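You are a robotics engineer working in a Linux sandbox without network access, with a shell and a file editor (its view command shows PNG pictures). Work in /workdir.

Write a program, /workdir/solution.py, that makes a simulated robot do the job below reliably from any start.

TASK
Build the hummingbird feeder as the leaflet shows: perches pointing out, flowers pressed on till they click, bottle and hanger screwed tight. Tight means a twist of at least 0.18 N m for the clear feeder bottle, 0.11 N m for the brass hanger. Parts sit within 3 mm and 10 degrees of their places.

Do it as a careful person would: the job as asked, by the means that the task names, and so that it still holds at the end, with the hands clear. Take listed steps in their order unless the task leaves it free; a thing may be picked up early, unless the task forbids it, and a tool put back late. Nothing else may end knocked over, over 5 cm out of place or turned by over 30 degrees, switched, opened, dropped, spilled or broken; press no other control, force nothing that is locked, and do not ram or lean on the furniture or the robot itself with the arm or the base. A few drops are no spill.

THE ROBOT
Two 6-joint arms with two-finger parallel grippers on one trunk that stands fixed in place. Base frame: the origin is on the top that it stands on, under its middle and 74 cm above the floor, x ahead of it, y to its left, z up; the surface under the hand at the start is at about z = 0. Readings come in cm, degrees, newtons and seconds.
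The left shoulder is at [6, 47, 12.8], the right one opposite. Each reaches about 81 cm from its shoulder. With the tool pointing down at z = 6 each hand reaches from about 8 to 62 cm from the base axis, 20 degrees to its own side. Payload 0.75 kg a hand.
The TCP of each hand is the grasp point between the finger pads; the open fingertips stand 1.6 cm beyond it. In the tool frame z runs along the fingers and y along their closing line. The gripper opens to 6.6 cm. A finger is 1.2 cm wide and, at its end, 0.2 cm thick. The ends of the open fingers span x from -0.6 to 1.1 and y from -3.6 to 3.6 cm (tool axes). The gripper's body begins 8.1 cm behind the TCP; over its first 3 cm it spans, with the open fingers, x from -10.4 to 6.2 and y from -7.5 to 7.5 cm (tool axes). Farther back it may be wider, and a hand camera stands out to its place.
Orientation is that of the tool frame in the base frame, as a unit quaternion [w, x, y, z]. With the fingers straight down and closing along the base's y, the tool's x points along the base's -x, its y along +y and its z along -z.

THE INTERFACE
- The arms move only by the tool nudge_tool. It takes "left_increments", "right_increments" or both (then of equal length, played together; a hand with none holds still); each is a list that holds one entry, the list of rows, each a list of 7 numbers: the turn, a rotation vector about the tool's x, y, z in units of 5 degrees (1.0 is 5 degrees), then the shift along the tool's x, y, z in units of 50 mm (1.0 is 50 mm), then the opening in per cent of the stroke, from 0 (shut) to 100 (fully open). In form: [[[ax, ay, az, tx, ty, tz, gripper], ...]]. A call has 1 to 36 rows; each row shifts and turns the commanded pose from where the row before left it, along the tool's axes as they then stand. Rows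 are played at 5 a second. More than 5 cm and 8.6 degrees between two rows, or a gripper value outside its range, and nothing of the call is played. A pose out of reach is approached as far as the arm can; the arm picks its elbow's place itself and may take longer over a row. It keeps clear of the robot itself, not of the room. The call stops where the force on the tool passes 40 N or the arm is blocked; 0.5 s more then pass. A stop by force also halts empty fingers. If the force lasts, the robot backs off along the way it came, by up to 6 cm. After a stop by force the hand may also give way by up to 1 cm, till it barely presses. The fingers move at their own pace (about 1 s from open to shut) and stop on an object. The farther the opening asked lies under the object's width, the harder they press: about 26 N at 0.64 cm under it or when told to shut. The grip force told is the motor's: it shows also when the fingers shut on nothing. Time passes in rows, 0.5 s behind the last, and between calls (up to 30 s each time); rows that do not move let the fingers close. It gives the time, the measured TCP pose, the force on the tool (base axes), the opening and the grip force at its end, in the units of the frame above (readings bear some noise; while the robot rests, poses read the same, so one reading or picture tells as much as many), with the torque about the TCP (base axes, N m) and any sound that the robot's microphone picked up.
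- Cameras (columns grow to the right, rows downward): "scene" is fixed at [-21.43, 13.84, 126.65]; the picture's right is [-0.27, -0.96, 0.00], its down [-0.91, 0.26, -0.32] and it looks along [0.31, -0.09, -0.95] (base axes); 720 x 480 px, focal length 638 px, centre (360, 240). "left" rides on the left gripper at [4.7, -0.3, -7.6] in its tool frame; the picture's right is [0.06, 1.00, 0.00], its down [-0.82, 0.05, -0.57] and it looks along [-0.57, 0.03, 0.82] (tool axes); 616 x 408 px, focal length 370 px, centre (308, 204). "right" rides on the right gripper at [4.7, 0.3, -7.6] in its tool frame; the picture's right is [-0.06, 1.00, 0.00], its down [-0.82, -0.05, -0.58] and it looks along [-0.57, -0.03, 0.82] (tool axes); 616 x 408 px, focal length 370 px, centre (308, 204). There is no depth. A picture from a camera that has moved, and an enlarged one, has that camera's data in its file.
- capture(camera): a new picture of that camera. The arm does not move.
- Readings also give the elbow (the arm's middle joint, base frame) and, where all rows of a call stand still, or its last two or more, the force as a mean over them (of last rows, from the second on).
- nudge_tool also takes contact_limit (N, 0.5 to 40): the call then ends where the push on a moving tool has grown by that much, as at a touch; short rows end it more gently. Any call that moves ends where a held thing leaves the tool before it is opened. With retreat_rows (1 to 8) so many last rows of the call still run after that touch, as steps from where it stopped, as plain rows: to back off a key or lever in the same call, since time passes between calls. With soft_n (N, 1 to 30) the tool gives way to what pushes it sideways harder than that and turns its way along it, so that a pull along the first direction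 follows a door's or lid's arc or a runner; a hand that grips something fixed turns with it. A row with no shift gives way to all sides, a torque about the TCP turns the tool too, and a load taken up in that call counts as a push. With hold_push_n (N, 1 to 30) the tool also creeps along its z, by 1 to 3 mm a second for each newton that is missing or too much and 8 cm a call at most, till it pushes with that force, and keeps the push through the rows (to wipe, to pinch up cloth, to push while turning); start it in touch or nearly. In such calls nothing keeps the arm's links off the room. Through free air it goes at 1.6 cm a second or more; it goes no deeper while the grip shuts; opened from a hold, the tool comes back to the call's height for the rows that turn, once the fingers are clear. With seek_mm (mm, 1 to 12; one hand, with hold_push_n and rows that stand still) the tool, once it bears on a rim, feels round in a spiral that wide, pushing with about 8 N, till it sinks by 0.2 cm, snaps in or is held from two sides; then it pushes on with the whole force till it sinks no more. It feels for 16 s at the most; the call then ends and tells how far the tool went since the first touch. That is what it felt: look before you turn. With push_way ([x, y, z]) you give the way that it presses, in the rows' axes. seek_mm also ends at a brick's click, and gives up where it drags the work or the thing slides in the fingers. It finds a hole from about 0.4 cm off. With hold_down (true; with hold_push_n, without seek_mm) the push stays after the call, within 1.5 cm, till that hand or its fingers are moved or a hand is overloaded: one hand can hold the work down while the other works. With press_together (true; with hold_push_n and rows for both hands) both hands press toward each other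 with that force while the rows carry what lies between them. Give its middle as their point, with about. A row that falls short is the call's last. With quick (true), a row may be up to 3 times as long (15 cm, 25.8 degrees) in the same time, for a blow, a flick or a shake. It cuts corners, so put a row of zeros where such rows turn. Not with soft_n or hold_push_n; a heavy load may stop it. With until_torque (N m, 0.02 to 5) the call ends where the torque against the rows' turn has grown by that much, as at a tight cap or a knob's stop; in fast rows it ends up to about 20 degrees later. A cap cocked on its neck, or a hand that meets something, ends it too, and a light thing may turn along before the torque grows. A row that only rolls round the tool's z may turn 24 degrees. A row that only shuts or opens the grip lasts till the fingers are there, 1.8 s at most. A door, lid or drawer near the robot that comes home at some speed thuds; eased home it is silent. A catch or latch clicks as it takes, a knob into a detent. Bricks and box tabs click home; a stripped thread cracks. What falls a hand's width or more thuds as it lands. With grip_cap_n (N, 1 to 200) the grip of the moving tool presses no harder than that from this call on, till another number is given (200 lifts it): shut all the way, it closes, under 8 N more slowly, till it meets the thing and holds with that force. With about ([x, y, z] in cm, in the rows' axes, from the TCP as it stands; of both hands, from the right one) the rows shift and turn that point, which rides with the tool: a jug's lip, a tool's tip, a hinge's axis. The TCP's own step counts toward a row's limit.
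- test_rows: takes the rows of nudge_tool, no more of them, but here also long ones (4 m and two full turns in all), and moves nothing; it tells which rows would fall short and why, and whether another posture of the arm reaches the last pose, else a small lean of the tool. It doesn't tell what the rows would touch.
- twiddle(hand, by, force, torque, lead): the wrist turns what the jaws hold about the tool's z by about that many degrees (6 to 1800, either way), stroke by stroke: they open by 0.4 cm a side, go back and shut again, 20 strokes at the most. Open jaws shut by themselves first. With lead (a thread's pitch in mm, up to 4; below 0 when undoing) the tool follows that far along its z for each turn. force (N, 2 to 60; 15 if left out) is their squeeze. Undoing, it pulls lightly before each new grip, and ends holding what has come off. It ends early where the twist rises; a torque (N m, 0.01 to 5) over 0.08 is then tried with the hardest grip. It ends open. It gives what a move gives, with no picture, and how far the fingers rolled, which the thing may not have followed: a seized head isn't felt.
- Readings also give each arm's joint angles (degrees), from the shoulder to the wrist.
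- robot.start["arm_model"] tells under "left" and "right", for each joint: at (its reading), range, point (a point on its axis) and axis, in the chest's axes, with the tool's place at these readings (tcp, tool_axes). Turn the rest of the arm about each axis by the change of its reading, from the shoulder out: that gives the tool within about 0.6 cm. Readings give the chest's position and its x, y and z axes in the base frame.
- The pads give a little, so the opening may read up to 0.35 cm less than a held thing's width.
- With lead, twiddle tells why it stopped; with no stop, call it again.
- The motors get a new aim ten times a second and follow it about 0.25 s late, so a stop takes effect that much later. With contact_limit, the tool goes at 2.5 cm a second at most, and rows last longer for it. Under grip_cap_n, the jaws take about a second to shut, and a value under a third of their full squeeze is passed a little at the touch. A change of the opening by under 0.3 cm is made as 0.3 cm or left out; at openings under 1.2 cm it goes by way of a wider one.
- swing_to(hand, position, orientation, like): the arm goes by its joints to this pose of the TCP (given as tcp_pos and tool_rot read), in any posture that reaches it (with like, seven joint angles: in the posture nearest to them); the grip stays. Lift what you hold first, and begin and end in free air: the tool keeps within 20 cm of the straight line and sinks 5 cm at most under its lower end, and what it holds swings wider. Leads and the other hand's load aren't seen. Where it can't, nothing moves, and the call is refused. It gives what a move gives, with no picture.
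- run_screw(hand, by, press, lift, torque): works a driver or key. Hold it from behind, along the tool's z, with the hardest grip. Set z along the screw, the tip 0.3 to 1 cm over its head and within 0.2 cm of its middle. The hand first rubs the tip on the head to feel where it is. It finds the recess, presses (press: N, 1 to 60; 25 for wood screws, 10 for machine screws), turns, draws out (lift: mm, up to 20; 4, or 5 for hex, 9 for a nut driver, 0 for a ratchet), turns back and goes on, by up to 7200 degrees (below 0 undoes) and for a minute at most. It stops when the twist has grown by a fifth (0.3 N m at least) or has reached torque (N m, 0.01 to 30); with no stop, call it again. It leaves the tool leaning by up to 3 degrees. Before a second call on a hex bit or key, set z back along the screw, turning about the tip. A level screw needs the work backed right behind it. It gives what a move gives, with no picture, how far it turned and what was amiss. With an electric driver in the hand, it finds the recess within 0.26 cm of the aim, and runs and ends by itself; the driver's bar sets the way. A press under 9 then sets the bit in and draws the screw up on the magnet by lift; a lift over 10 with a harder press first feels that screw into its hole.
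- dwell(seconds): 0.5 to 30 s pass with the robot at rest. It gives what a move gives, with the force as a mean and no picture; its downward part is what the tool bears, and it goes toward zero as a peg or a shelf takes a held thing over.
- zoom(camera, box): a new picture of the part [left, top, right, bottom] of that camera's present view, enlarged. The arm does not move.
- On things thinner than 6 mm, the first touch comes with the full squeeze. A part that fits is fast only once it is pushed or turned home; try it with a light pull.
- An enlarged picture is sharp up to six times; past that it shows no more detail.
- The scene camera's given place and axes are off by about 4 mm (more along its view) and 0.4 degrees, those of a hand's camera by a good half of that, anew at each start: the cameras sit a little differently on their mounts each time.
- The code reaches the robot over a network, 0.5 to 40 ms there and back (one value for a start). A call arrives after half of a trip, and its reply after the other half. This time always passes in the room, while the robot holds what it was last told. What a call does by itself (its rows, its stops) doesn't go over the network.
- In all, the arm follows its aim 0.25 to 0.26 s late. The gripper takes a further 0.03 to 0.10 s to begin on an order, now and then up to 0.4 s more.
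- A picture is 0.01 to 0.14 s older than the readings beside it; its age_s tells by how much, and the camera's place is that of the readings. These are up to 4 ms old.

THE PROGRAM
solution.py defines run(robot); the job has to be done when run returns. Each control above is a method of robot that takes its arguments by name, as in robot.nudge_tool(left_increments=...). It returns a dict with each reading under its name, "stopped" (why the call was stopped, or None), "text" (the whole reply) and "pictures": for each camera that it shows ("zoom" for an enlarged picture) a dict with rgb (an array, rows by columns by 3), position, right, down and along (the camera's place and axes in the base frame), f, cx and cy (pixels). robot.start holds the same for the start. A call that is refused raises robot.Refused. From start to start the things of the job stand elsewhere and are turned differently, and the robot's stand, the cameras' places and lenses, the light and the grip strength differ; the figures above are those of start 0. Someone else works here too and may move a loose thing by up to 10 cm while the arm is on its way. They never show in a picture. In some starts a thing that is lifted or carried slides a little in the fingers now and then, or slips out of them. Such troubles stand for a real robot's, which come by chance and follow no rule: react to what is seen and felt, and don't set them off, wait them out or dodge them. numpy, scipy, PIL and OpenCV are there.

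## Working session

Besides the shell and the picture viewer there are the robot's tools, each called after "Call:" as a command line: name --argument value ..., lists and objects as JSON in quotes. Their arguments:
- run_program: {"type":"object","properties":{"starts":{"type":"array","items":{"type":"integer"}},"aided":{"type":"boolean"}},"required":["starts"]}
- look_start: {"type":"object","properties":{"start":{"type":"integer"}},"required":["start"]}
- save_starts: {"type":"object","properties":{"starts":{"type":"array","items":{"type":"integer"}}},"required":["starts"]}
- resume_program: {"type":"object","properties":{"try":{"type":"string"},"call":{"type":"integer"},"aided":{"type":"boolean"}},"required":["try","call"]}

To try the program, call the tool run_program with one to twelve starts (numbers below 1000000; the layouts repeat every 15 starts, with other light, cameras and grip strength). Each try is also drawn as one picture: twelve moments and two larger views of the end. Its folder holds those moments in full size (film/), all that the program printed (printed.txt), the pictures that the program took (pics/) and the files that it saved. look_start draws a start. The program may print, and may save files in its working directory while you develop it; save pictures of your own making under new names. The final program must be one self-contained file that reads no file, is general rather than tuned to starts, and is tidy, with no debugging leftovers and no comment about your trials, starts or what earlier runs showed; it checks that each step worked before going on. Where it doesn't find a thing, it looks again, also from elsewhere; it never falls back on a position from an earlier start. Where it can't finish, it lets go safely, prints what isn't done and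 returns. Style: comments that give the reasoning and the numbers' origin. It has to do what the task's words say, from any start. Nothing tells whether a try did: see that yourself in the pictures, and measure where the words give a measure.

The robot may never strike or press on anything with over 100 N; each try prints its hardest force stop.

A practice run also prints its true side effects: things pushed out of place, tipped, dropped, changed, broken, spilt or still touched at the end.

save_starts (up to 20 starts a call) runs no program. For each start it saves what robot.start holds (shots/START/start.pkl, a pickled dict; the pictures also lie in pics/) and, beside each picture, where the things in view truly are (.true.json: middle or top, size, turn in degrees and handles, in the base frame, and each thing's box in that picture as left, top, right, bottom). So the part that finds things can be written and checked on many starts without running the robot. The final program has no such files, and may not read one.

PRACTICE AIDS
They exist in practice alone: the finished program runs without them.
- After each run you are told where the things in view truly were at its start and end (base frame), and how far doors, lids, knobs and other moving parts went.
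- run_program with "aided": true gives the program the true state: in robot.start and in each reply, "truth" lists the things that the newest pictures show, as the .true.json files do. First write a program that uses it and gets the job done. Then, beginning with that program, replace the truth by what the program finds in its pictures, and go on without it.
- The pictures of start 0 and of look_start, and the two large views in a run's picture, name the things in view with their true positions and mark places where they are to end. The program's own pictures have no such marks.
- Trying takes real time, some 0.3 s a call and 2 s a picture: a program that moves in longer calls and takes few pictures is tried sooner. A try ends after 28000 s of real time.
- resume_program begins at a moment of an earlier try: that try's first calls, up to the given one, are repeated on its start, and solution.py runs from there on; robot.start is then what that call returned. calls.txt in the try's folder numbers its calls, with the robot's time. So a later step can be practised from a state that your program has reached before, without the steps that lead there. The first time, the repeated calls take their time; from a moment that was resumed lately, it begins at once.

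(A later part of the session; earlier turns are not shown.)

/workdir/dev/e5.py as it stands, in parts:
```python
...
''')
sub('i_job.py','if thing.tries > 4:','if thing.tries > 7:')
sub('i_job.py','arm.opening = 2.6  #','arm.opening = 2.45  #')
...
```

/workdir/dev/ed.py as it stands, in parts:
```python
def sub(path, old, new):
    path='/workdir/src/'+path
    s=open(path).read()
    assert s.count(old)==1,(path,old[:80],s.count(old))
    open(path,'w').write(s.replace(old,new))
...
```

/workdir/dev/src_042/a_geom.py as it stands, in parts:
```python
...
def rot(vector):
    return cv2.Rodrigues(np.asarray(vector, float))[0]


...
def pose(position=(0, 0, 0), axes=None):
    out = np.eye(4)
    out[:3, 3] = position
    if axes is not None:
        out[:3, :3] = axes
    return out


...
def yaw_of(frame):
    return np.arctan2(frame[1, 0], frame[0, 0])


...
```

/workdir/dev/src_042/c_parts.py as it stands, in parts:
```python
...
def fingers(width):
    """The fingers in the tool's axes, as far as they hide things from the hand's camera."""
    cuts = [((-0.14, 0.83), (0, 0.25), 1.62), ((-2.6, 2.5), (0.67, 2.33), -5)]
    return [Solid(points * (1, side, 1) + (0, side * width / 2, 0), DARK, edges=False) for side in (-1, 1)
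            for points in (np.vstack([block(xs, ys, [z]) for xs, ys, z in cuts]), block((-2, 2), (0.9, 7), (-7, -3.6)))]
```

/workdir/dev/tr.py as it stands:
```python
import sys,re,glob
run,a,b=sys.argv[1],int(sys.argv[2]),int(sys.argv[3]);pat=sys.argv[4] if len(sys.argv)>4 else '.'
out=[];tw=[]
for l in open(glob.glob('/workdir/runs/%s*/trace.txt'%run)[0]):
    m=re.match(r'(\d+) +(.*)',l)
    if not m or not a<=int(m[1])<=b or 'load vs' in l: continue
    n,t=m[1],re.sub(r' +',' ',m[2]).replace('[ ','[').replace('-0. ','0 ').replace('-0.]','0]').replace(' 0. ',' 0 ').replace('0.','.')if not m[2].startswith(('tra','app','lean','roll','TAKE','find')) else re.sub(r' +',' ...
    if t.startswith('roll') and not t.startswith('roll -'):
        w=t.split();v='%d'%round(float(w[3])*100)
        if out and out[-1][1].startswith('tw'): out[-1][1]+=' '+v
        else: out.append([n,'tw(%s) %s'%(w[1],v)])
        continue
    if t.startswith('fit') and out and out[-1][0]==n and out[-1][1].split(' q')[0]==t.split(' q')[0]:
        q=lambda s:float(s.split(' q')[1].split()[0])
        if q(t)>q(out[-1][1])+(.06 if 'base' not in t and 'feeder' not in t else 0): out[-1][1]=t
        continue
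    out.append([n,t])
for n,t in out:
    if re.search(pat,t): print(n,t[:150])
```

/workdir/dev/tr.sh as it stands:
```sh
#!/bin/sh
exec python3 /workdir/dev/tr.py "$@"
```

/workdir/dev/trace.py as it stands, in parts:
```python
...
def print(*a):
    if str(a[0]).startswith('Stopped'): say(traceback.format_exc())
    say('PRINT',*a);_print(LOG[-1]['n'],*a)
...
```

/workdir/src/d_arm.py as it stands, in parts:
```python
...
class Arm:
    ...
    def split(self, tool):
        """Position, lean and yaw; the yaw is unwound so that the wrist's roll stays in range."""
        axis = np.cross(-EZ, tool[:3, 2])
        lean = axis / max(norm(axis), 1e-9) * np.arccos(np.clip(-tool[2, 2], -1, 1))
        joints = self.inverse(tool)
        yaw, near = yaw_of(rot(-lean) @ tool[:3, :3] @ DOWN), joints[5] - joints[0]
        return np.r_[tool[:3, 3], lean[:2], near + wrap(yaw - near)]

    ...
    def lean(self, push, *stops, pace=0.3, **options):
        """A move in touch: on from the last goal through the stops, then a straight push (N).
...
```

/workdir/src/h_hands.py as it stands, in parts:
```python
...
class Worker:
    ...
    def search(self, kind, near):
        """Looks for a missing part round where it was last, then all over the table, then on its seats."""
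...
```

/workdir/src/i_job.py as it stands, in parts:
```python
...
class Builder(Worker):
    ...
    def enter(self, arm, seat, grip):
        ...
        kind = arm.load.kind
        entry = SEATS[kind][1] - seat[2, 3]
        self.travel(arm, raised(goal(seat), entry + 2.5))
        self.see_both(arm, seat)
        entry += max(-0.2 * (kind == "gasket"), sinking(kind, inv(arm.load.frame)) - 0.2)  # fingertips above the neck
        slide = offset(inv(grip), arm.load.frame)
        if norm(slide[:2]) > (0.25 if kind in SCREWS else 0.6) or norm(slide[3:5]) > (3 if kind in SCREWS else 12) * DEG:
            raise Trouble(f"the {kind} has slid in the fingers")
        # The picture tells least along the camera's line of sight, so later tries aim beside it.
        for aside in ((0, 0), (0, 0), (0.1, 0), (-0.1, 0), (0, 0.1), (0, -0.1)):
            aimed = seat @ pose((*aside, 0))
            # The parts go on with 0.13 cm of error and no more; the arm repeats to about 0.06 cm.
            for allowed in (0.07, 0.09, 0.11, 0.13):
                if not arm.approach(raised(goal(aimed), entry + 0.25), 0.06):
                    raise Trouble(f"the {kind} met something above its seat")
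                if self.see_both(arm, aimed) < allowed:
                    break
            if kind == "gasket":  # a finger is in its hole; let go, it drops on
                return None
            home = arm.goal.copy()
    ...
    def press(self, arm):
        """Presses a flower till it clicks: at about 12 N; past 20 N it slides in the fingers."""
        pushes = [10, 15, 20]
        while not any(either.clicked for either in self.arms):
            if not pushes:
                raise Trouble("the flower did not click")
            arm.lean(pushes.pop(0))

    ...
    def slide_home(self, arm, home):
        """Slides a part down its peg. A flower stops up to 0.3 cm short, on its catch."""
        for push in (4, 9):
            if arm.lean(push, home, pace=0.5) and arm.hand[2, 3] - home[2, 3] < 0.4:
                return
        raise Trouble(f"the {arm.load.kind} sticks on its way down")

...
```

View /workdir/dev/m1.png

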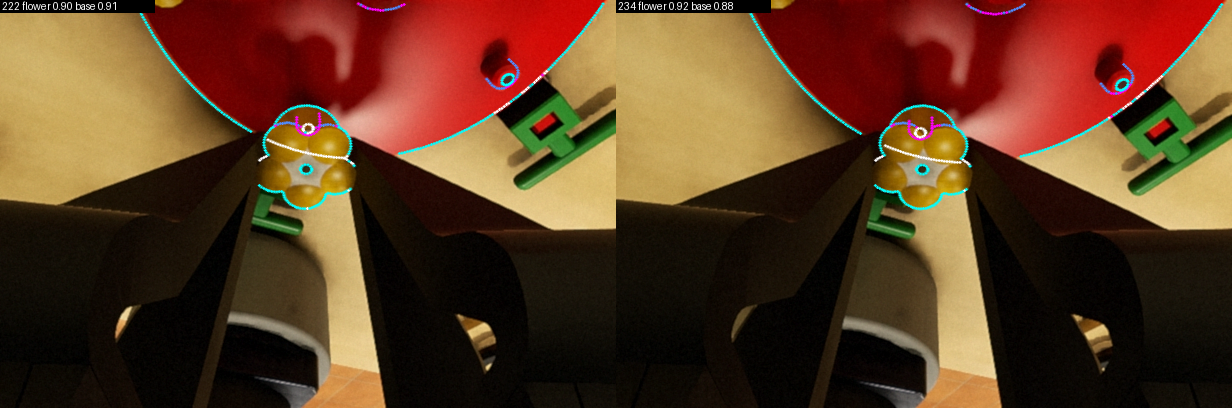

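```bash
cd /workdir; dev/tr.sh 043_start127 206 223 | cut -c1-130 | grep -vE "fit base|RECOVER|ADD"; grep -E "^(21[0-9]|22[0-2]) .*(load vs|fit flower)" runs/043_start127/trace.txt | cut -c1-100; cp solution.py dev/keep.py; cat > solution.py <<'EOF'
def run(robot):
    r=robot.capture(camera='left')
    for t in r['truth']:
        if 'base' in t['name'] or ('flower' in t['name'] and t['centre'][2]>3.2): print({k:v for k,v in t.items() if k not in('box',)})
EOF
```

```text
206 fit flower q.93 [-.1 .1 1.3 -.1 -.1 .2]
206 TAKE flower left [5.67 18.05] pitch -10 lean -10
207 travel left p[6.1 18.7 7.4] e[1.6 0.8 2.7] F[0.7 -7.9 0.5] w4.38 yaw -113
208 fit flower q.82 [.1 -.8 0 0 0 -1.4]
211 approach x2 p[5.5 18. 2.9] e[-0.1 0.2 0.2] F[0.8 -1.2 5.3] w4.38
212 lean 0 p[5.4 17.8 2.1] e[-0.4 -0.3 -0.6] F[0.4 -1.9 5.3] w4.38
213 grip 0 w 2.27 24.3
215 fit flower q.77 [-.1 -.1 .7 -.1 -.2 .3]
216 travel left p[12.7 1.4 7.5] e[-2.1 0.6 -2.2] F[-3. 12.1 -2. ] w2.27 yaw -160
217 fit flower q.90 [-.6 -.4 2. -.6 -3.2 .4]
217 miss .23
221 approach x4 p[12.6 1.2 5.5] e[-0.9 0.1 0.9] F[0.5 -3.1 3.9] w2.27
222 fit flower q.90 [-.1 0 .1 0 -.3 .1]
222 miss .07
223 lean 0 p[12.6 1.1 5. ] e[-0.9 -1.3 5.2] F[1.2 -5.6 14.2] w2.27
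215       fit flower q0.77 [-0.1 -0.1  0.7 -0.1 -0.2  0.3]
215       fit flower q0.79 [-0.4 -0.2  1.3 -0.2 -0.3  0.4]
215      load vs taken [-0.1 -0.1  0.7 -0.1 -0.2  0.3]
217       fit flower q0.63 [ 0.1 -0.1  0.5 -0.  -0.1  0.4]
217       fit flower q0.90 [-0.6 -0.4  2.  -0.6 -3.2  0.4]
217      load vs taken [0. 0. 0. 0. 0. 0.]
222       fit flower q0.90 [-0.1 -0.   0.1  0.  -0.3  0.1]
222       fit flower q0.90 [-0.1 -0.   0.2  0.1 -0.5  0.1]
222      load vs taken [-0.1 -0.   0.1  0.  -0.3  0.1]
```

Call:
resume_program --try "043_start127" --call 222 --aided true

```text
start 127: the program ran to its end; ended at 380 s after 1 calls; force stops 0; side effects: hf flower4 is still touched; picture: runs/044_start127/film.png
truly, at the start (base frame, cm): feeder base middle [14.1, -0.4, 2.0], turned -87.0 degrees; green perch middle [15.9, 19.8, 0.8], turned -106.0 degrees; green perch middle [19.9, 29.9, 0.8], turned -54.0 degrees; green perch middle [23.3, 21.2, 0.8], turned -68.0 degrees; green perch middle [32.7, 22.7, 0.8], turned -128.0 degrees; black gasket middle [2.0, -16.6, 2.0], turned -103.0 degrees; red ant guard cup middle [16.6, -28.0, 1.0], turned -95.0 degrees; yellow flower middle [5.7, 12.5, 0.8], turned -56.0 degrees; yellow flower middle [12.2, 13.8, 0.8], turned -65.0 degrees; yellow flower middle [-0.6, 29.7, 0.8], turned -78.0 degrees; yellow flower middle [-1.7, 17.2, 0.8], turned -120.0 degrees; yellow flower middle [5.2, 18.2, 0.8], turned -114.0 degrees; clear feeder bottle middle [14.4, -18.7, 7.1], turned -76.0 degrees; leaflet middle [40.0, -6.6, 13.3], turned -91.0 degrees
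truly, at the end (base frame, cm): feeder base middle [16.8, 1.7, 2.0], turned -87.0 degrees; green perch middle [14.2, 9.8, 1.6], turned 111.0 degrees; green perch middle [8.7, 1.3, 1.6], turned -177.0 degrees; green perch middle [15.0, -6.6, 1.6], turned -105.0 degrees; black gasket middle [2.0, -16.6, 2.0], turned -103.0 degrees; red ant guard cup middle [16.6, -28.0, 1.0], turned -95.0 degrees; yellow flower middle [5.7, 12.5, 0.8], turned -56.0 degrees; yellow flower middle [15.7, 6.0, 3.0], turned 126.0 degrees; yellow flower middle [-0.6, 29.7, 0.8], turned -78.0 degrees; yellow flower middle [20.9, 4.6, 3.0], turned 57.0 degrees; yellow flower middle [12.6, 1.4, 4.3], turned -159.0 degrees; clear feeder bottle middle [14.4, -18.7, 7.1], turned -76.0 degrees; gasket rest middle [2.0, -16.6, 0.9], turned -103.0 degrees; leaflet middle [40.0, -6.6, 13.3], turned -91.0 degrees
{'name': 'feeder base', 'centre': [16.8, 1.7, 2.0], 'size': [16.3, 15.5, 4.0], 'yaw': -87.0, 'tilt': 0, 'foot_top_z': [0.0, 4.0]}
{'name': 'yellow flower', 'centre': [12.6, 1.4, 4.3], 'size': [2.6, 2.6, 1.6], 'yaw': -159.0, 'tilt': 2, 'foot_top_z': [3.5, 5.2]}
```

```bash
cd /workdir; cp dev/keep.py solution.py; python3 - <<'EOF'
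import re,glob,sys
for f in sorted(sum([glob.glob('/workdir/runs/%s*/trace.txt'%a) for a in ('041','042','043')],[])):
    cur=None;out=[]
    for l in open(f):
        if ' TAKE ' in l or ' ADD ' in l or 'END' in l:
            if cur and len(cur['t'])>=4: out.append(cur)
            cur=None
        if ' TAKE ' in l: cur=dict(call=l.split()[0],kind=l.split()[2],side=l.split()[3][0],t=[],miss=0,yaw=0)
        if cur:
            m=re.search(r'miss (\S+)',l)
            if m: cur['miss']=float(m[1])
            m=re.search(r'travel.*yaw (\S+)',l)
            if m: cur['yaw']=float(m[1])
            m=re.search(r'lean 0 .*e\[(.*?)\]',l)
            if m:
                import numpy as np
                e=np.array(m[1].split(),float);a=np.radians(cur['yaw']);x=e[0]*np.cos(a)+e[1]*np.sin(a);y=-e[0]*np.sin(a)+e[1]*np.cos(a)
                cur['t'].append('m%.2f(%.1f,%.1f)%.1f'%(cur['miss'],x,y,e[2]))
    for c in out: print(f[14:26],c['call'],c['kind'],c['side'],c['yaw'],' '.join(c['t'][1:]))
EOF
```

```text
041_start112 204 flower l -232.0 m0.06(-1.9,1.2)4.4 m0.05(-0.2,0.8)3.7 m0.06(-0.3,0.3)0.7
041_start112 280 flower l -159.0 m0.03(0.2,1.4)5.0 m0.05(0.8,1.5)5.2 m0.03(0.7,0.7)5.5 m0.05(0.2,-0.2)-0.4
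041_start119 281 flower l -99.0 m0.10(1.4,0.0)4.2 m0.08(1.2,0.6)3.9 m0.08(2.1,1.2)5.4 m0.02(-0.3,-0.9)-0.3
042_start112 236 flower l -159.0 m0.10(1.2,1.1)4.5 m0.06(1.2,1.5)4.8 m0.04(0.4,0.6)4.8 m0.05(0.6,-0.1)1.1
042_start112 307 flower l -87.0 m0.10(1.6,0.2)3.4 m0.07(1.1,-0.8)3.4 m0.04(-0.2,-0.5)2.4
042_start124 192 flower l -135.0 m0.02(0.4,0.4)4.3 m0.03(1.2,0.6)5.4 m0.07(1.5,1.2)5.8 m0.05(1.4,1.0)5.6 m0.06(0.2,0.6)5.3 m0.06(-0.6,0.0)-0.7
042_start126 307 flower l -156.0 m0.08(0.5,0.6)4.9 m0.08(1.2,0.9)5.4 m0.05(0.5,0.8)5.7 m0.05(1.3,1.0)6.2 m0.07(0.8,1.6)5.3 m0.13(-0.3,-0.2)-0.5
043_start127 206 flower l -210.0 m0.07(1.3,0.9)5.2 m0.06(0.4,0.7)4.8 m0.06(0.8,1.9)5.9 m0.04(0.4,0.1)4.0 m0.04(0.4,1.0)5.5 m0.04(0.6,0.8)4.5
043_start133 204 flower l -186.0 m0.04(0.7,0.1)3.3 m0.07(-0.4,0.6)3.4 m0.07(0.0,0.5)4.4 m0.03(0.5,0.8)3.9 m0.09(0.8,1.7)5.4 m0.07(0.5,0.7)0.3
043_start133 283 flower l -114.0 m0.07(0.4,0.3)3.3 m0.01(0.9,0.4)3.9 m0.04(0.7,-0.1)3.8 m0.08(0.2,-0.6)-0.9
```

```bash
cd /workdir/dev; python3 - <<'EOF'
from ed import *
sub('i_job.py','''        # The picture tells least along the camera's line of sight, so later tries aim beside it.
        for aside in ((0, 0), (0, 0), (0.1, 0), (-0.1, 0), (0, 0.1), (0, -0.1)):
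            aimed = seat @ pose((*aside, 0))
''','''        # At the touch the arm gives way outward from its shoulder, so the aim is a little short of
        # the peg. The picture may be 0.1 cm off, so later tries aim that far round it.
        outward = rot((0, 0, -arm.joints[0] - yaw_of(self.room.base.frame)))
        for aside in ((-0.03, 0), (-0.11, 0), (-0.06, 0.11), (-0.06, -0.11), (-0.19, 0), (0.09, 0)):
            aimed = pose(outward @ (*aside, 0)) @ seat
''')
sub('i_job.py','''        """Presses a flower till it clicks: at about 12 N; past 20 N it slides in the fingers."""
        pushes = [10, 15, 20]
''','''        """Presses a flower till it clicks. It takes about 12 N, and the joints' friction up to 10 N more."""
        pushes = [10, 15, 20, 25]
''')
EOF
cd ..; dev/tr.sh 043_start130 420 445 | cut -c1-130 | grep -vE "fit (base|feeder)|RECOVER|ADD";  dev/tr.sh 043_start141 545 556 | cut -c1-130 | grep -vE "fit (base|feeder)|RECOVER|ADD"; for f in runs/04[23]*/trace.txt; do r=$(basename $(dirname $f)); echo "$r $(dev/tr.sh $r 0 2000 | grep 'tw(4)' | cut -d' ' -f3- | tr '\n' '|' | cut -c1-230)"; done
```

```text
421 fit cup q.77 [.7 0 .7 .1 .4 0 ]
422 travel right p[22. -0.5 21.6] e[-2.3 -3.4 0.9] F[-4.7 -15.2 -7.2] w5.26 yaw 76
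423 fit cup q.71 [.7 0 .6 .2 .3 0 ]
423 miss .51
426 approach x3 p[22.3 -0.2 19.2] e[-0.3 0.1 -0.9] F[6.4 18.4 5.7] w5.26
427 fit cup q.72 [.7 .1 .6 .2 .3 0 ]
427 miss .05
428 lean 0 p[22.3 -0.2 18.5] e[-0.1 0.4 0.5] F[6.3 18.1 4.4] w5.26
429 lean 4 p[22.3 -0.4 16.7] e[-0.2 -1.6 6.9] F[-3.04 -7.83 -2.91] w5.26
430 lean 9 p[22.3 -0.4 16.6] e[0.3 -1.6 5.6] F[-0.05 1.4 3.19] w5.26
430 PRINT Trouble: the cup sticks on its way down.
433 travel right p[22.6 -14.2 20.7] e[-1.3 0.2 1.5] F[6.3 9.3 3.3] w5.26 yaw -0
435 fit cup q.92 [.6 .1 .8 .1 .5 0 ]
436 travel right p[22.2 -17.8 5.2] e[0.7 0.7 -0.8] F[1.4 1. 2.8] w5.26 yaw 45
438 lean 2 p[22.1 -17.8 2.1] e[0.1 0.2 -2.1] F[0.5 -0.49 2.79] w5.26
440 grip 6.6 w 6.57 .0
442 fit cup q.90 [. -1. -2.5 0 .1 -.1]
443 grip 6.6 w 6.57 .0
445 travel right p[22.2 -1.2 23.2] e[1.9 -2. -1.6] F[-6.7 -13.1 -6.6] w6.57 yaw -60
545 fit hanger q.84 [-1.4 -2.4 -.4 0 0 -2.3]
548 approach x2 p[-1. -28.8 2.7] e[-0.4 -2.2 -0.1] F[-1.4 1.8 5.3] w3.98
549 lean 0 p[-0.9 -28.8 2. ] e[1.4 -1.9 -0.4] F[-0.8 0.9 4.4] w3.98
550 grip 0 w 2.28 28.3
552 fit hanger q.86 [.6 -.1 .4 .6 .5 1.3]
553 travel right p[17.4 -0.4 20.9] e[-3.8 4.6 -3.4] F[-3.5 -15. -6.3] w2.28 yaw 77
554 fit hanger q.67 [.7 -.1 .5 .5 .3 .8]
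554 miss .62
554 PRINT Trouble: the hanger has slid in the fingers.
042_start112 37|7 3 -8 8 15 21|
042_start117 40|3 2 -3 7 17 13 26|
042_start120 47|13 5 2 4 19 27|
042_start121 32|3 0 8 18 19|
042_start122 48|15 4 -1 14 18 24|
042_start123 35|5 6 7 13 24|
042_start124 31 52|2 10 24|
042_start125 
042_start126 24 52|3 1 -1 9 19 20|
042_start131 32|10 7 -3 7 16 22|
043_start125 41|13 7 4 12 25|
043_start127 29 47|-1 1 2 6 19 23|
043_start128 27 52|5 8 9 19 23|
043_start129 29 50|5 1 8 20 21|
043_start130 46|10 6 0 4 15 20|
043_start132 42|13 9 0 -3 12 16 20|
043_start133 40|15 16 12 8 13 21|
043_start134 
043_start141 35|9 18 13 12 7 9 7 6 21|
```

```bash
cd /workdir/dev; python3 - <<'EOF'
from ed import *
sub('i_job.py','''        for push in (4, 9):
            if arm.lean(push, home''','''        for push in (4, 9, 14):
            if arm.lean(push, home''')
EOF
cd ..; cat src/c_parts.py src/e_calib.py src/g_find.py
```

```text
# ----------------------------------------------------------------------------
# The parts. Sizes were measured in enlarged pictures; each origin is on the
# part's own axis, at its underside.
# ----------------------------------------------------------------------------

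FIFTH = 72 * DEG
DECK_Z, NECK_Z = 2.2, 4.0                  # the base's flat top, and its neck's
PEG_R, PEG_Z, TAB_Z = 7.3, 2.2, 0.78       # square pegs, on tabs round the rim
NIPPLE_R, NIPPLE_Z = 4.6, 3.2
STUD_Z, LID_Z = 14.2, 11.1                 # on the bottle
RIDGE_Z = 1.8                              # of the gasket's rest
LEAN = 30 * DEG                            # of the leaflet, an A3 sheet on a stand
BOTTLE_Z = DECK_Z + 0.4                    # on the gasket

# Each part's seats on the base, and the height of the tip that it goes over.
# The leaflet draws each flower with a petal 18 degrees off its peg's line.
SEATS = dict(perch=([upright(*PEG_R * heading(k * FIFTH)[:2], TAB_Z, k * FIFTH) for k in range(5)], PEG_Z),
             flower=([upright(*NIPPLE_R * heading(k * FIFTH)[:2], DECK_Z, 18 * DEG) for k in range(5)], NIPPLE_Z),
             gasket=([upright(0, 0, DECK_Z)], NECK_Z), bottle=([upright(0, 0, BOTTLE_Z)], NECK_Z),
             cup=([upright(0, 0, BOTTLE_Z + LID_Z + 0.1)], BOTTLE_Z + STUD_Z),
             hanger=([upright(0, 0, BOTTLE_Z + LID_Z + 2.1)], BOTTLE_Z + STUD_Z))


def spot(radius, z, frame=np.eye(4), sides=16):
    """A hole, seen as a dark disc on the face that it opens into."""
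    return Solid(lathe([(radius, z), (radius, z + 0.01)], sides, frame), HOLE)


def make_base():
    solids = [Solid(lathe([(5.7, 0.05), (6.2, 0.49), (6.2, 1.97), (5.98, DECK_Z)], 72), RED),
              Solid(lathe([(1.11, DECK_Z), (1.11, 3.6), (0.76, NECK_Z)]), RED),
              spot(0.74, NECK_Z, sides=24)]
    for k in range(5):
        ray = upright(0, 0, 0, k * FIFTH)
        nipple = ray @ pose((NIPPLE_R, 0, 0))
        solids += [Solid(block((5.9, 8.28), (-0.88, 0.88), (0.06, TAB_Z - 0.02), ray), RED),
                   Solid(block((PEG_R - 0.35, PEG_R + 0.35), (-0.35, 0.35), (TAB_Z - 0.02, PEG_Z), ray), RED, True),
                   Solid(lathe([(0.345, DECK_Z), (0.345, 3.0), (0.16, NIPPLE_Z)], 12, nipple), RED),
                   spot(0.148, NIPPLE_Z, nipple, 12)]
    return solids


def make_perch():
    """The stem runs along x, from the square sleeve to the bar."""
    bar = [(0.355 * np.cos(a), end * (1.77 + 0.355 * np.sin(a))) for end in (-1, 1) for a in (0, 0.5, 1, 1.4)]
    return [Solid(block((-0.785, 0.785), (-0.785, 0.785), (0, 1.56)), GREEN, True),
            Solid(block((-0.39, 0.39), (-0.39, 0.39), (1.56, 1.57)), HOLE),
            Solid(block((0.78, 3.12), (-0.335, 0.335), (0.07, 0.54)), GREEN),
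            Solid(lathe(bar, 12, pose((3.12, 0, 0.39), rot((np.pi / 2, 0, 0)))), GREEN)]


def make_flower():
    """One petal lies along x."""
    petal = [(0.573 * np.cos(a), 1.45 + 0.23 * np.sin(a)) for a in (-0.9, -0.35, 0.1, 0.5, 1)]
    return [Solid(lathe([(0.95, 0), (0.95, 1.35)]), YELLOW),
            Solid(lathe([(0.6, 1.35), (0.6, 1.53)], 10), WHITE, edges=False), spot(0.143, 1.53, sides=12),
            *(Solid(lathe(petal, 16, pose(0.806 * heading(k * FIFTH))), YELLOW) for k in range(5))]


def make_hanger():
    """The ring stands in the x-z plane."""
    tube = lathe([(0.22, 0)], 6, pose((1.124, 0, 0)))
    cuts = [apply(pose((0, 0, 2.85), rot((0, k * 30 * DEG, 0))), tube) for k in range(13)]
    return [Solid(lathe([(1.22, 0), (1.22, 1.44), (0.3, 1.8)]), BRASS),
            *(Solid(np.vstack(cuts[k:k + 2]), BRASS) for k in range(12))]


def make_gasket():
    sector = [(1.2, 0), (1.9, 0), (1.2, 0.39), (1.9, 0.39)]
    cuts = [np.array([(*(r * heading(k * 15 * DEG))[:2], z) for r, z in sector]) for k in range(25)]
    return [Solid(np.vstack(cuts[k:k + 2]), DARK) for k in range(24)]


def make_rest():
    """The gasket lies across this wooden block's ridge, which runs along x."""
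    return [Solid(block((-3, 3), (-3, 3), (0, 0.8)), WOOD),
            Solid(block((-2.8, 2.8), (-0.5, 0.5), (0.8, RIDGE_Z)), CLEAR, True)]


def make_bottle():
    return [Solid(lathe([(2.07, 0), (2.07, 1.42)], 32), RED),
            Solid(lathe([(2.07, 1.42), (2.8, 3.2), (2.8, 10.2), (2.5, 10.55)], 48), CLEAR),
            Solid(lathe([(2.5, 10.55), (2.5, 11.04), (2.38, LID_Z)], 48), RED),
            Solid(lathe([(0.39, LID_Z), (0.39, 14.04), (0.23, STUD_Z)], 16), RED)]


def make_cup():
    return [Solid(lathe([(2.44, 0), (2.69, 0.21), (2.69, 2.0)], 48), RED),
            spot(2.4, 1.995, sides=48), spot(0.45, 2.0, sides=20)]


MODEL = dict(base=make_base(), perch=make_perch(), flower=make_flower(), gasket=make_gasket(),
             bottle=make_bottle(), cup=make_cup(), hanger=make_hanger(), rest=make_rest(),
             leaflet=[Solid(block((0, 0.5), (-21, 21), (0, 30), pose((0, 0, 0.8), rot((0, LEAN, 0)))), WHITE)])


def lowest(kind, frame):
    return min(apply(frame, solid.points)[:, 2].min() for solid in MODEL[kind])


def fingers(width):
    """The fingers in the tool's axes, as far as they hide things from the hand's camera."""
    cuts = [((-0.14, 0.83), (0, 0.25), 1.62), ((-2.6, 2.5), (0.67, 2.33), -5)]
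    return [Solid(points * (1, side, 1) + (0, side * width / 2, 0), DARK, edges=False) for side in (-1, 1)
            for points in (np.vstack([block(xs, ys, [z]) for xs, ys, z in cuts]), block((-2, 2), (0.9, 7), (-7, -3.6)))]


def calibrate(sightings, base):
    """Finds each arm's joint offsets and camera mount from fits of the standing base.

    sightings are (arm, joints, fit). The spreads are the robot's stated errors.
    Returns the base's pose and each sighting's misfit, in standard deviations.
    """
    arms = list({arm.side: arm for arm, _, _ in sightings}.values())
    spread = np.r_[10, 10, 1, np.tile(np.r_[np.full(6, 3 * DEG), np.full(3, 0.23), np.full(3, 0.3 * DEG)], len(arms))]
    # Even a perfect fit is only as good as the arm repeats: 0.3 mm and 0.1 degree.
    floor = np.diag(np.r_[np.full(3, 0.03), np.full(3, 0.1 * DEG)] ** 2)
    weights = [np.linalg.cholesky(np.linalg.inv(fit.covariance + floor)).T for _, _, fit in sightings]

    def misfits(values):
        frame = base @ upright(values[0], values[1], 0, values[2])
        for arm, own in zip(arms, values[3:].reshape(-1, 12)):
            arm.slip, arm.mount = own[:6].copy(), arm.told_mount @ step(own[6:])
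        return frame, np.array([weight @ offset(fit.frame, inv(arm.forward(joints + arm.slip) @ arm.mount) @ frame)
                                for weight, (arm, joints, fit) in zip(weights, sightings)])

    found = least_squares(lambda x: np.r_[misfits(x * spread)[1].ravel(), x], np.zeros(len(spread)),
                          loss="soft_l1", f_scale=2.5, max_nfev=40)
    frame, left = misfits(found.x * spread)
    return frame, norm(left)


# ----------------------------------------------------------------------------
# Finding: pictures are laid out as a plan of the table and searched for shapes.
# ----------------------------------------------------------------------------

SCALE, CORNER, EXTENT = 4, np.array([-25.0, -55.0]), (340, 440)  # px a cm, cm, px

Look = namedtuple("Look", "count colour height period stencils fits")

# For each part: how many there are, the colour and the height that it shows from
# above, the turn after which it looks the same again (0: it is round), and at how
# many turns within that its shape is tried, and then its edges.
LOOKS = dict(base=Look(1, RED, 1.5, FIFTH, 9, 1), perch=Look(5, GREEN, 0.7, 2 * np.pi, 24, 1),
             flower=Look(5, YELLOW, 1.4, FIFTH, 1, 3), gasket=Look(1, DARK, 0.3, 0, 1, 1),
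             bottle=Look(1, RED, 11, 0, 1, 1), cup=Look(1, RED, 1.4, 0, 1, 1),
             hanger=Look(1, BRASS, 1.2, np.pi, 1, 6), rest=Look(1, CLEAR, 0.8, np.pi, 1, 12))
PARTS = ("perch", "flower", "gasket", "bottle", "cup", "hanger")
RIVALS = dict(flower="hanger", hanger="flower")  # alike in colour and size: the better fit wins


def balance(views):
    """Sets one camera's gain so that the wooden top, which fills most views, has its usual colour."""
    rgb = np.vstack([view.rgb[:view.height // 2].reshape(-1, 3)[::23] for view in views]) + 1
    r, g, b = rgb.T
    wood = rgb[(r > 50) & (g > 0.68 * r) & (g < r) & (b < 0.72 * g) & (b > 0.3 * g)]
    gain = np.float32([190, 158, 86] / np.median(wood, axis=0) if len(wood) > 1000 else np.ones(3))
    views[0].arm.gain = views[0].arm.gain * gain
    for view in views:
        view.rgb *= gain


def stencil(kind, yaw):
    """Weights on the plan that sum a part's own colour, and weights for a band round it."""
    colour, size = LOOKS[kind].colour, int(radius_of(kind) * SCALE) + 5
    top = np.zeros((2 * size + 1,) * 2, np.uint8)
    for solid in sorted(MODEL[kind], key=lambda solid: solid.points[:, 2].max()):
        if solid.colour in (colour, WHITE):
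            corners = (apply(upright(0, 0, 0, yaw), solid.points)[:, :2] * SCALE + size) * 16
            cv2.fillConvexPoly(top, cv2.convexHull(corners.astype(np.int32)), int(solid.colour == colour), shift=4)
    band = cv2.dilate(top, cv2.getStructuringElement(cv2.MORPH_ELLIPSE, (9, 9))) - top
    return np.float32(top / top.sum()), np.float32(band / band.sum())


def layer(views, images, height):
    """What an image for each view shows on average at each place on the plan, at this height."""
    total, weight = np.zeros((2, *EXTENT[::-1]), np.float32)
    grid = np.array([[1 / SCALE, 0, CORNER[0]], [0, 1 / SCALE, CORNER[1]], [0, 0, height], [0, 0, 1]])
    for view, image in zip(views, images):
        warp = np.array([[view.f, 0, view.centre[0]], [0, view.f, view.centre[1]], [0, 0, 1]]) @ inv(view.camera)[:3] @ grid
        depth = warp[2, 0] * np.arange(EXTENT[0]) + warp[2, 1] * np.arange(EXTENT[1])[:, None] + warp[2, 2]
        like, free = (cv2.warpPerspective(np.float32(one), warp, EXTENT, flags=cv2.INTER_LINEAR | cv2.WARP_INVERSE_MAP)
                      for one in (image, view.free))
        free *= (depth > 4) * (depth < 70) * (30 / np.maximum(depth, 15)) ** 2  # near views count more
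        total, weight = total + like * free, weight + free
    return total / np.maximum(weight, 1e-6)


def peaks(scores, least, apart):
    """Up to nine places (x, y, which plan) that score best on a stack of plans, so many cm apart."""
    best, which, found = np.max(scores, axis=0), np.argmax(scores, axis=0), []
    while best.max() > least and len(found) < 9:
        row, column = np.unravel_index(best.argmax(), best.shape)
        found.append((*(CORNER + np.array([column, row]) / SCALE), which[row, column]))
        cv2.circle(best, (int(column), int(row)), int(apart * SCALE), 0, -1)
    return found


def candidates(views, kind, foot=0.0):
    """Poses at which the views show something like this part standing, the likeliest first."""
    _, colour, height, period, turns, _ = LOOKS[kind]
    like, white = (layer(views, [view.like(one) for view in views], foot + height) for one in (colour, WHITE))
    scores = []
    for yaw in np.arange(turns) * period / turns:
        own, band = stencil(kind, yaw)
        # White paper all round marks a drawing on the leaflet.
        scores.append(cv2.filter2D(like, -1, own - 0.7 * band) - cv2.filter2D(white, -1, 0.7 * band))
    return [upright(x, y, foot, turn * period / turns) for x, y, turn in peaks(scores, 0.22, radius_of(kind) + 0.5)]


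def blobs(views, kind, known, heights, near, within):
    """Points so near to one at which the views agree on a part's colour, known things apart."""
    colour, radius = LOOKS[kind].colour, POSTS[kind][0, 2]
    alike = (colour, LOOKS[RIVALS.get(kind, kind)].colour, WHITE, CLEAR)  # drawings, and what glass refracts
    known = [(ROBOT, np.eye(4)), *(([solid for solid in MODEL[name] if solid.colour in alike], frame) for name, frame in known)]
    images = [view.like(colour) * view.beside([(solids, inv(view.camera) @ frame) for solids, frame in known])
              for view in views]
    area = norm(CORNER + np.mgrid[:EXTENT[0], :EXTENT[1]].T / SCALE - near[:2]) < within
    scores = [area * cv2.GaussianBlur(layer(views, images, z) ** 3, (0, 0), 0.7 * SCALE * radius) for z in heights]
    return [np.array([x, y, heights[level]]) for x, y, level in peaks(scores, 0.04, 2.5 * radius)]


def shown(view, kind, frame):
    """The share of a part that lies in a view and is not behind the fingers."""
    points = apply(inv(view.camera) @ frame, np.vstack([solid.points[::5] for solid in MODEL[kind]]))
    pixels = view.project(points)
    columns, rows = pixels[view.inside(pixels, 2) & (points[:, 2] > 2)].astype(int).T
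    return view.free[rows, columns].sum() / len(points)


def locate(view, kind, frame, spread, others=(), turns=1, reaches=(12, 8, 5, 3, 2.5), shape=None):
    """Fits a part near a pose in the room (spread in cm and degrees); the fit's .place is its pose there."""
    eye, spread = inv(view.camera), np.array(spread) * [1, 1, 1, DEG, DEG, DEG]
    others = [view.fingers, *view.load, *((MODEL[name], eye @ place) for name, place in others)]
    guesses = [frame @ upright(0, 0, 0, (k - turns // 2) * LOOKS[kind].period / turns) for k in range(turns)]
    fit = max((Fit(view, shape or MODEL[kind], eye @ guess, spread, others, reaches) for guess in guesses),
              key=lambda fit: fit.quality)
    fit.place = view.camera @ fit.frame
    return fit


def confirm(views, kind, frame, others=()):
    """The fit of a part near a pose in the first of the three nearest views that shows it, or None."""
    good = sorted((view for view in views if shown(view, kind, frame) > 0.8),
                  key=lambda view: norm(view.camera[:3, 3] - frame[:3, 3]))
    for view in good[:3]:
        fit = locate(view, kind, frame, (0.7, 0.7, 0.1, 0.3, 0.3, 15), others, LOOKS[kind].fits, (16, 10, 6, 3, 2.5))
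        if fit.quality > 0.5:
            return fit
    return None


def find(views, kind):
    """The poses of the parts of a kind that stand upright in the views, the surest first."""
    found = []
    for foot in (RIDGE_Z, 0) if kind == "gasket" else (0,):  # on its rest, or else fallen off it
        fits = [] if found else filter(None, (confirm(views, kind, frame) for frame in candidates(views, kind, foot)))
        for fit in sorted(fits, key=lambda fit: -fit.quality):
            if all(norm(fit.place[:2, 3] - other[:2, 3]) > 1.5 for other in found):
                rival = kind in RIVALS and confirm(views, RIVALS[kind], flat(fit.place))
                found += [] if rival and rival.quality > fit.quality else [flat(fit.place, foot)]
    return found


def find_anyhow(views, kind, point, others):
    """The pose of a part that lies any way up, with its hub near a point, or None.

    Orientations 20 degrees apart are fitted roughly; the best of them then in all views in turn.
    """
    hub, rough = pose((0, 0, -MODEL[kind][0].middle[2])), []
    for tilt in np.arange(0, 91 if kind == "gasket" else 181, 20) * DEG:  # a ring is alike from both sides
        for way, spin in product(np.linspace(0, 2 * np.pi, int(18 * np.sin(tilt)) + 1, endpoint=False),
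                                 np.arange(0, LOOKS[kind].period + 0.01, 37 * DEG)):
            frame = pose(point, rot(tilt * heading(way)) @ rot(spin * EZ)) @ hub
            sunk, view = max(0, -lowest(kind, frame)), views[len(rough) % len(views)]
            if sunk < 3:
                rough.append(locate(view, kind, raised(frame, sunk), (0.5, 0.5, 0.5, 10, 10, 15), reaches=(24, 14, 8, 4)))
    best, found = 0.5, None
    for fit in sorted(rough, key=lambda fit: -fit.quality)[:24]:
        for size, reaches in ((0.3, (16, 10, 6, 3)), (0.1, (8, 5, 3, 2.5))):
            qualities = []
            for view in views:
                fit = locate(view, kind, fit.place, size * np.array([1, 1, 1, 20, 20, 20]), others, reaches=reaches)
                qualities.append(fit.quality)
        if np.mean(qualities) > best and lowest(kind, fit.place) > -0.8:
            best, found = np.mean(qualities), fit.place
    return found


def find_leaflet(views):
    """The pose of the leaflet's lower edge, x into the page: white within its rim, no white below."""
    def on_page(across, up):
        return [(v * np.sin(LEAN), u, 0.8 + v * np.cos(LEAN)) for u in across for v in up]

    row = np.linspace(-20, 20, 11)
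    column = np.linspace(2, 14, 6)
    points = np.array([*on_page(row, [0.8, 3]), *on_page([-20.2, 20.2], column),
                       *on_page([-22, 22], column), *((x, u, 0) for u in row for x in (-0.8, -3))])
    sign = np.repeat([1, -1], len(points) // 2)
    centre, best = np.array([18.0, 0, 0]), 0
    for size, counts in (((2, 3, 6 * DEG), (21, 12, 30)), ((0.7, 1, 2 * DEG), (3, 3, 3)), ((0.25, 0.35, 0.7 * DEG), (3, 3, 3))):
        trials = centre + block(*(np.arange(-n, n + 1) * s for s, n in zip(size, counts)))
        trials = trials[np.cos(trials[:, 2]) * np.sign(trials[:, 0] - 15) > 0.8]  # it faces the work
        cos, sin = np.cos(trials[:, 2:]), np.sin(trials[:, 2:])
        placed = np.stack([trials[:, :1] + cos * points[:, 0] - sin * points[:, 1],
                           trials[:, 1:2] + sin * points[:, 0] + cos * points[:, 1], points[:, 2] + 0 * cos], -1)
        total, weight = np.zeros((2, *placed.shape[:2]))
        for view in views:
            seen = apply(inv(view.camera), placed)
            pixels = view.project(seen)
            within = view.inside(pixels) & (seen[..., 2] > 5)
            columns, rows = pixels[within].astype(int).T
            weight[within] += view.free[rows, columns]
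            total[within] += view.free[rows, columns] * view.like(WHITE)[rows, columns]
        white = total / (weight + 0.3)
        scores = (white * sign).sum(1) / (sign > 0).sum()
        centre, best = trials[scores.argmax()], scores.max()
    return upright(*centre[:2], 0, centre[2]) if best > 0.25 else None
```

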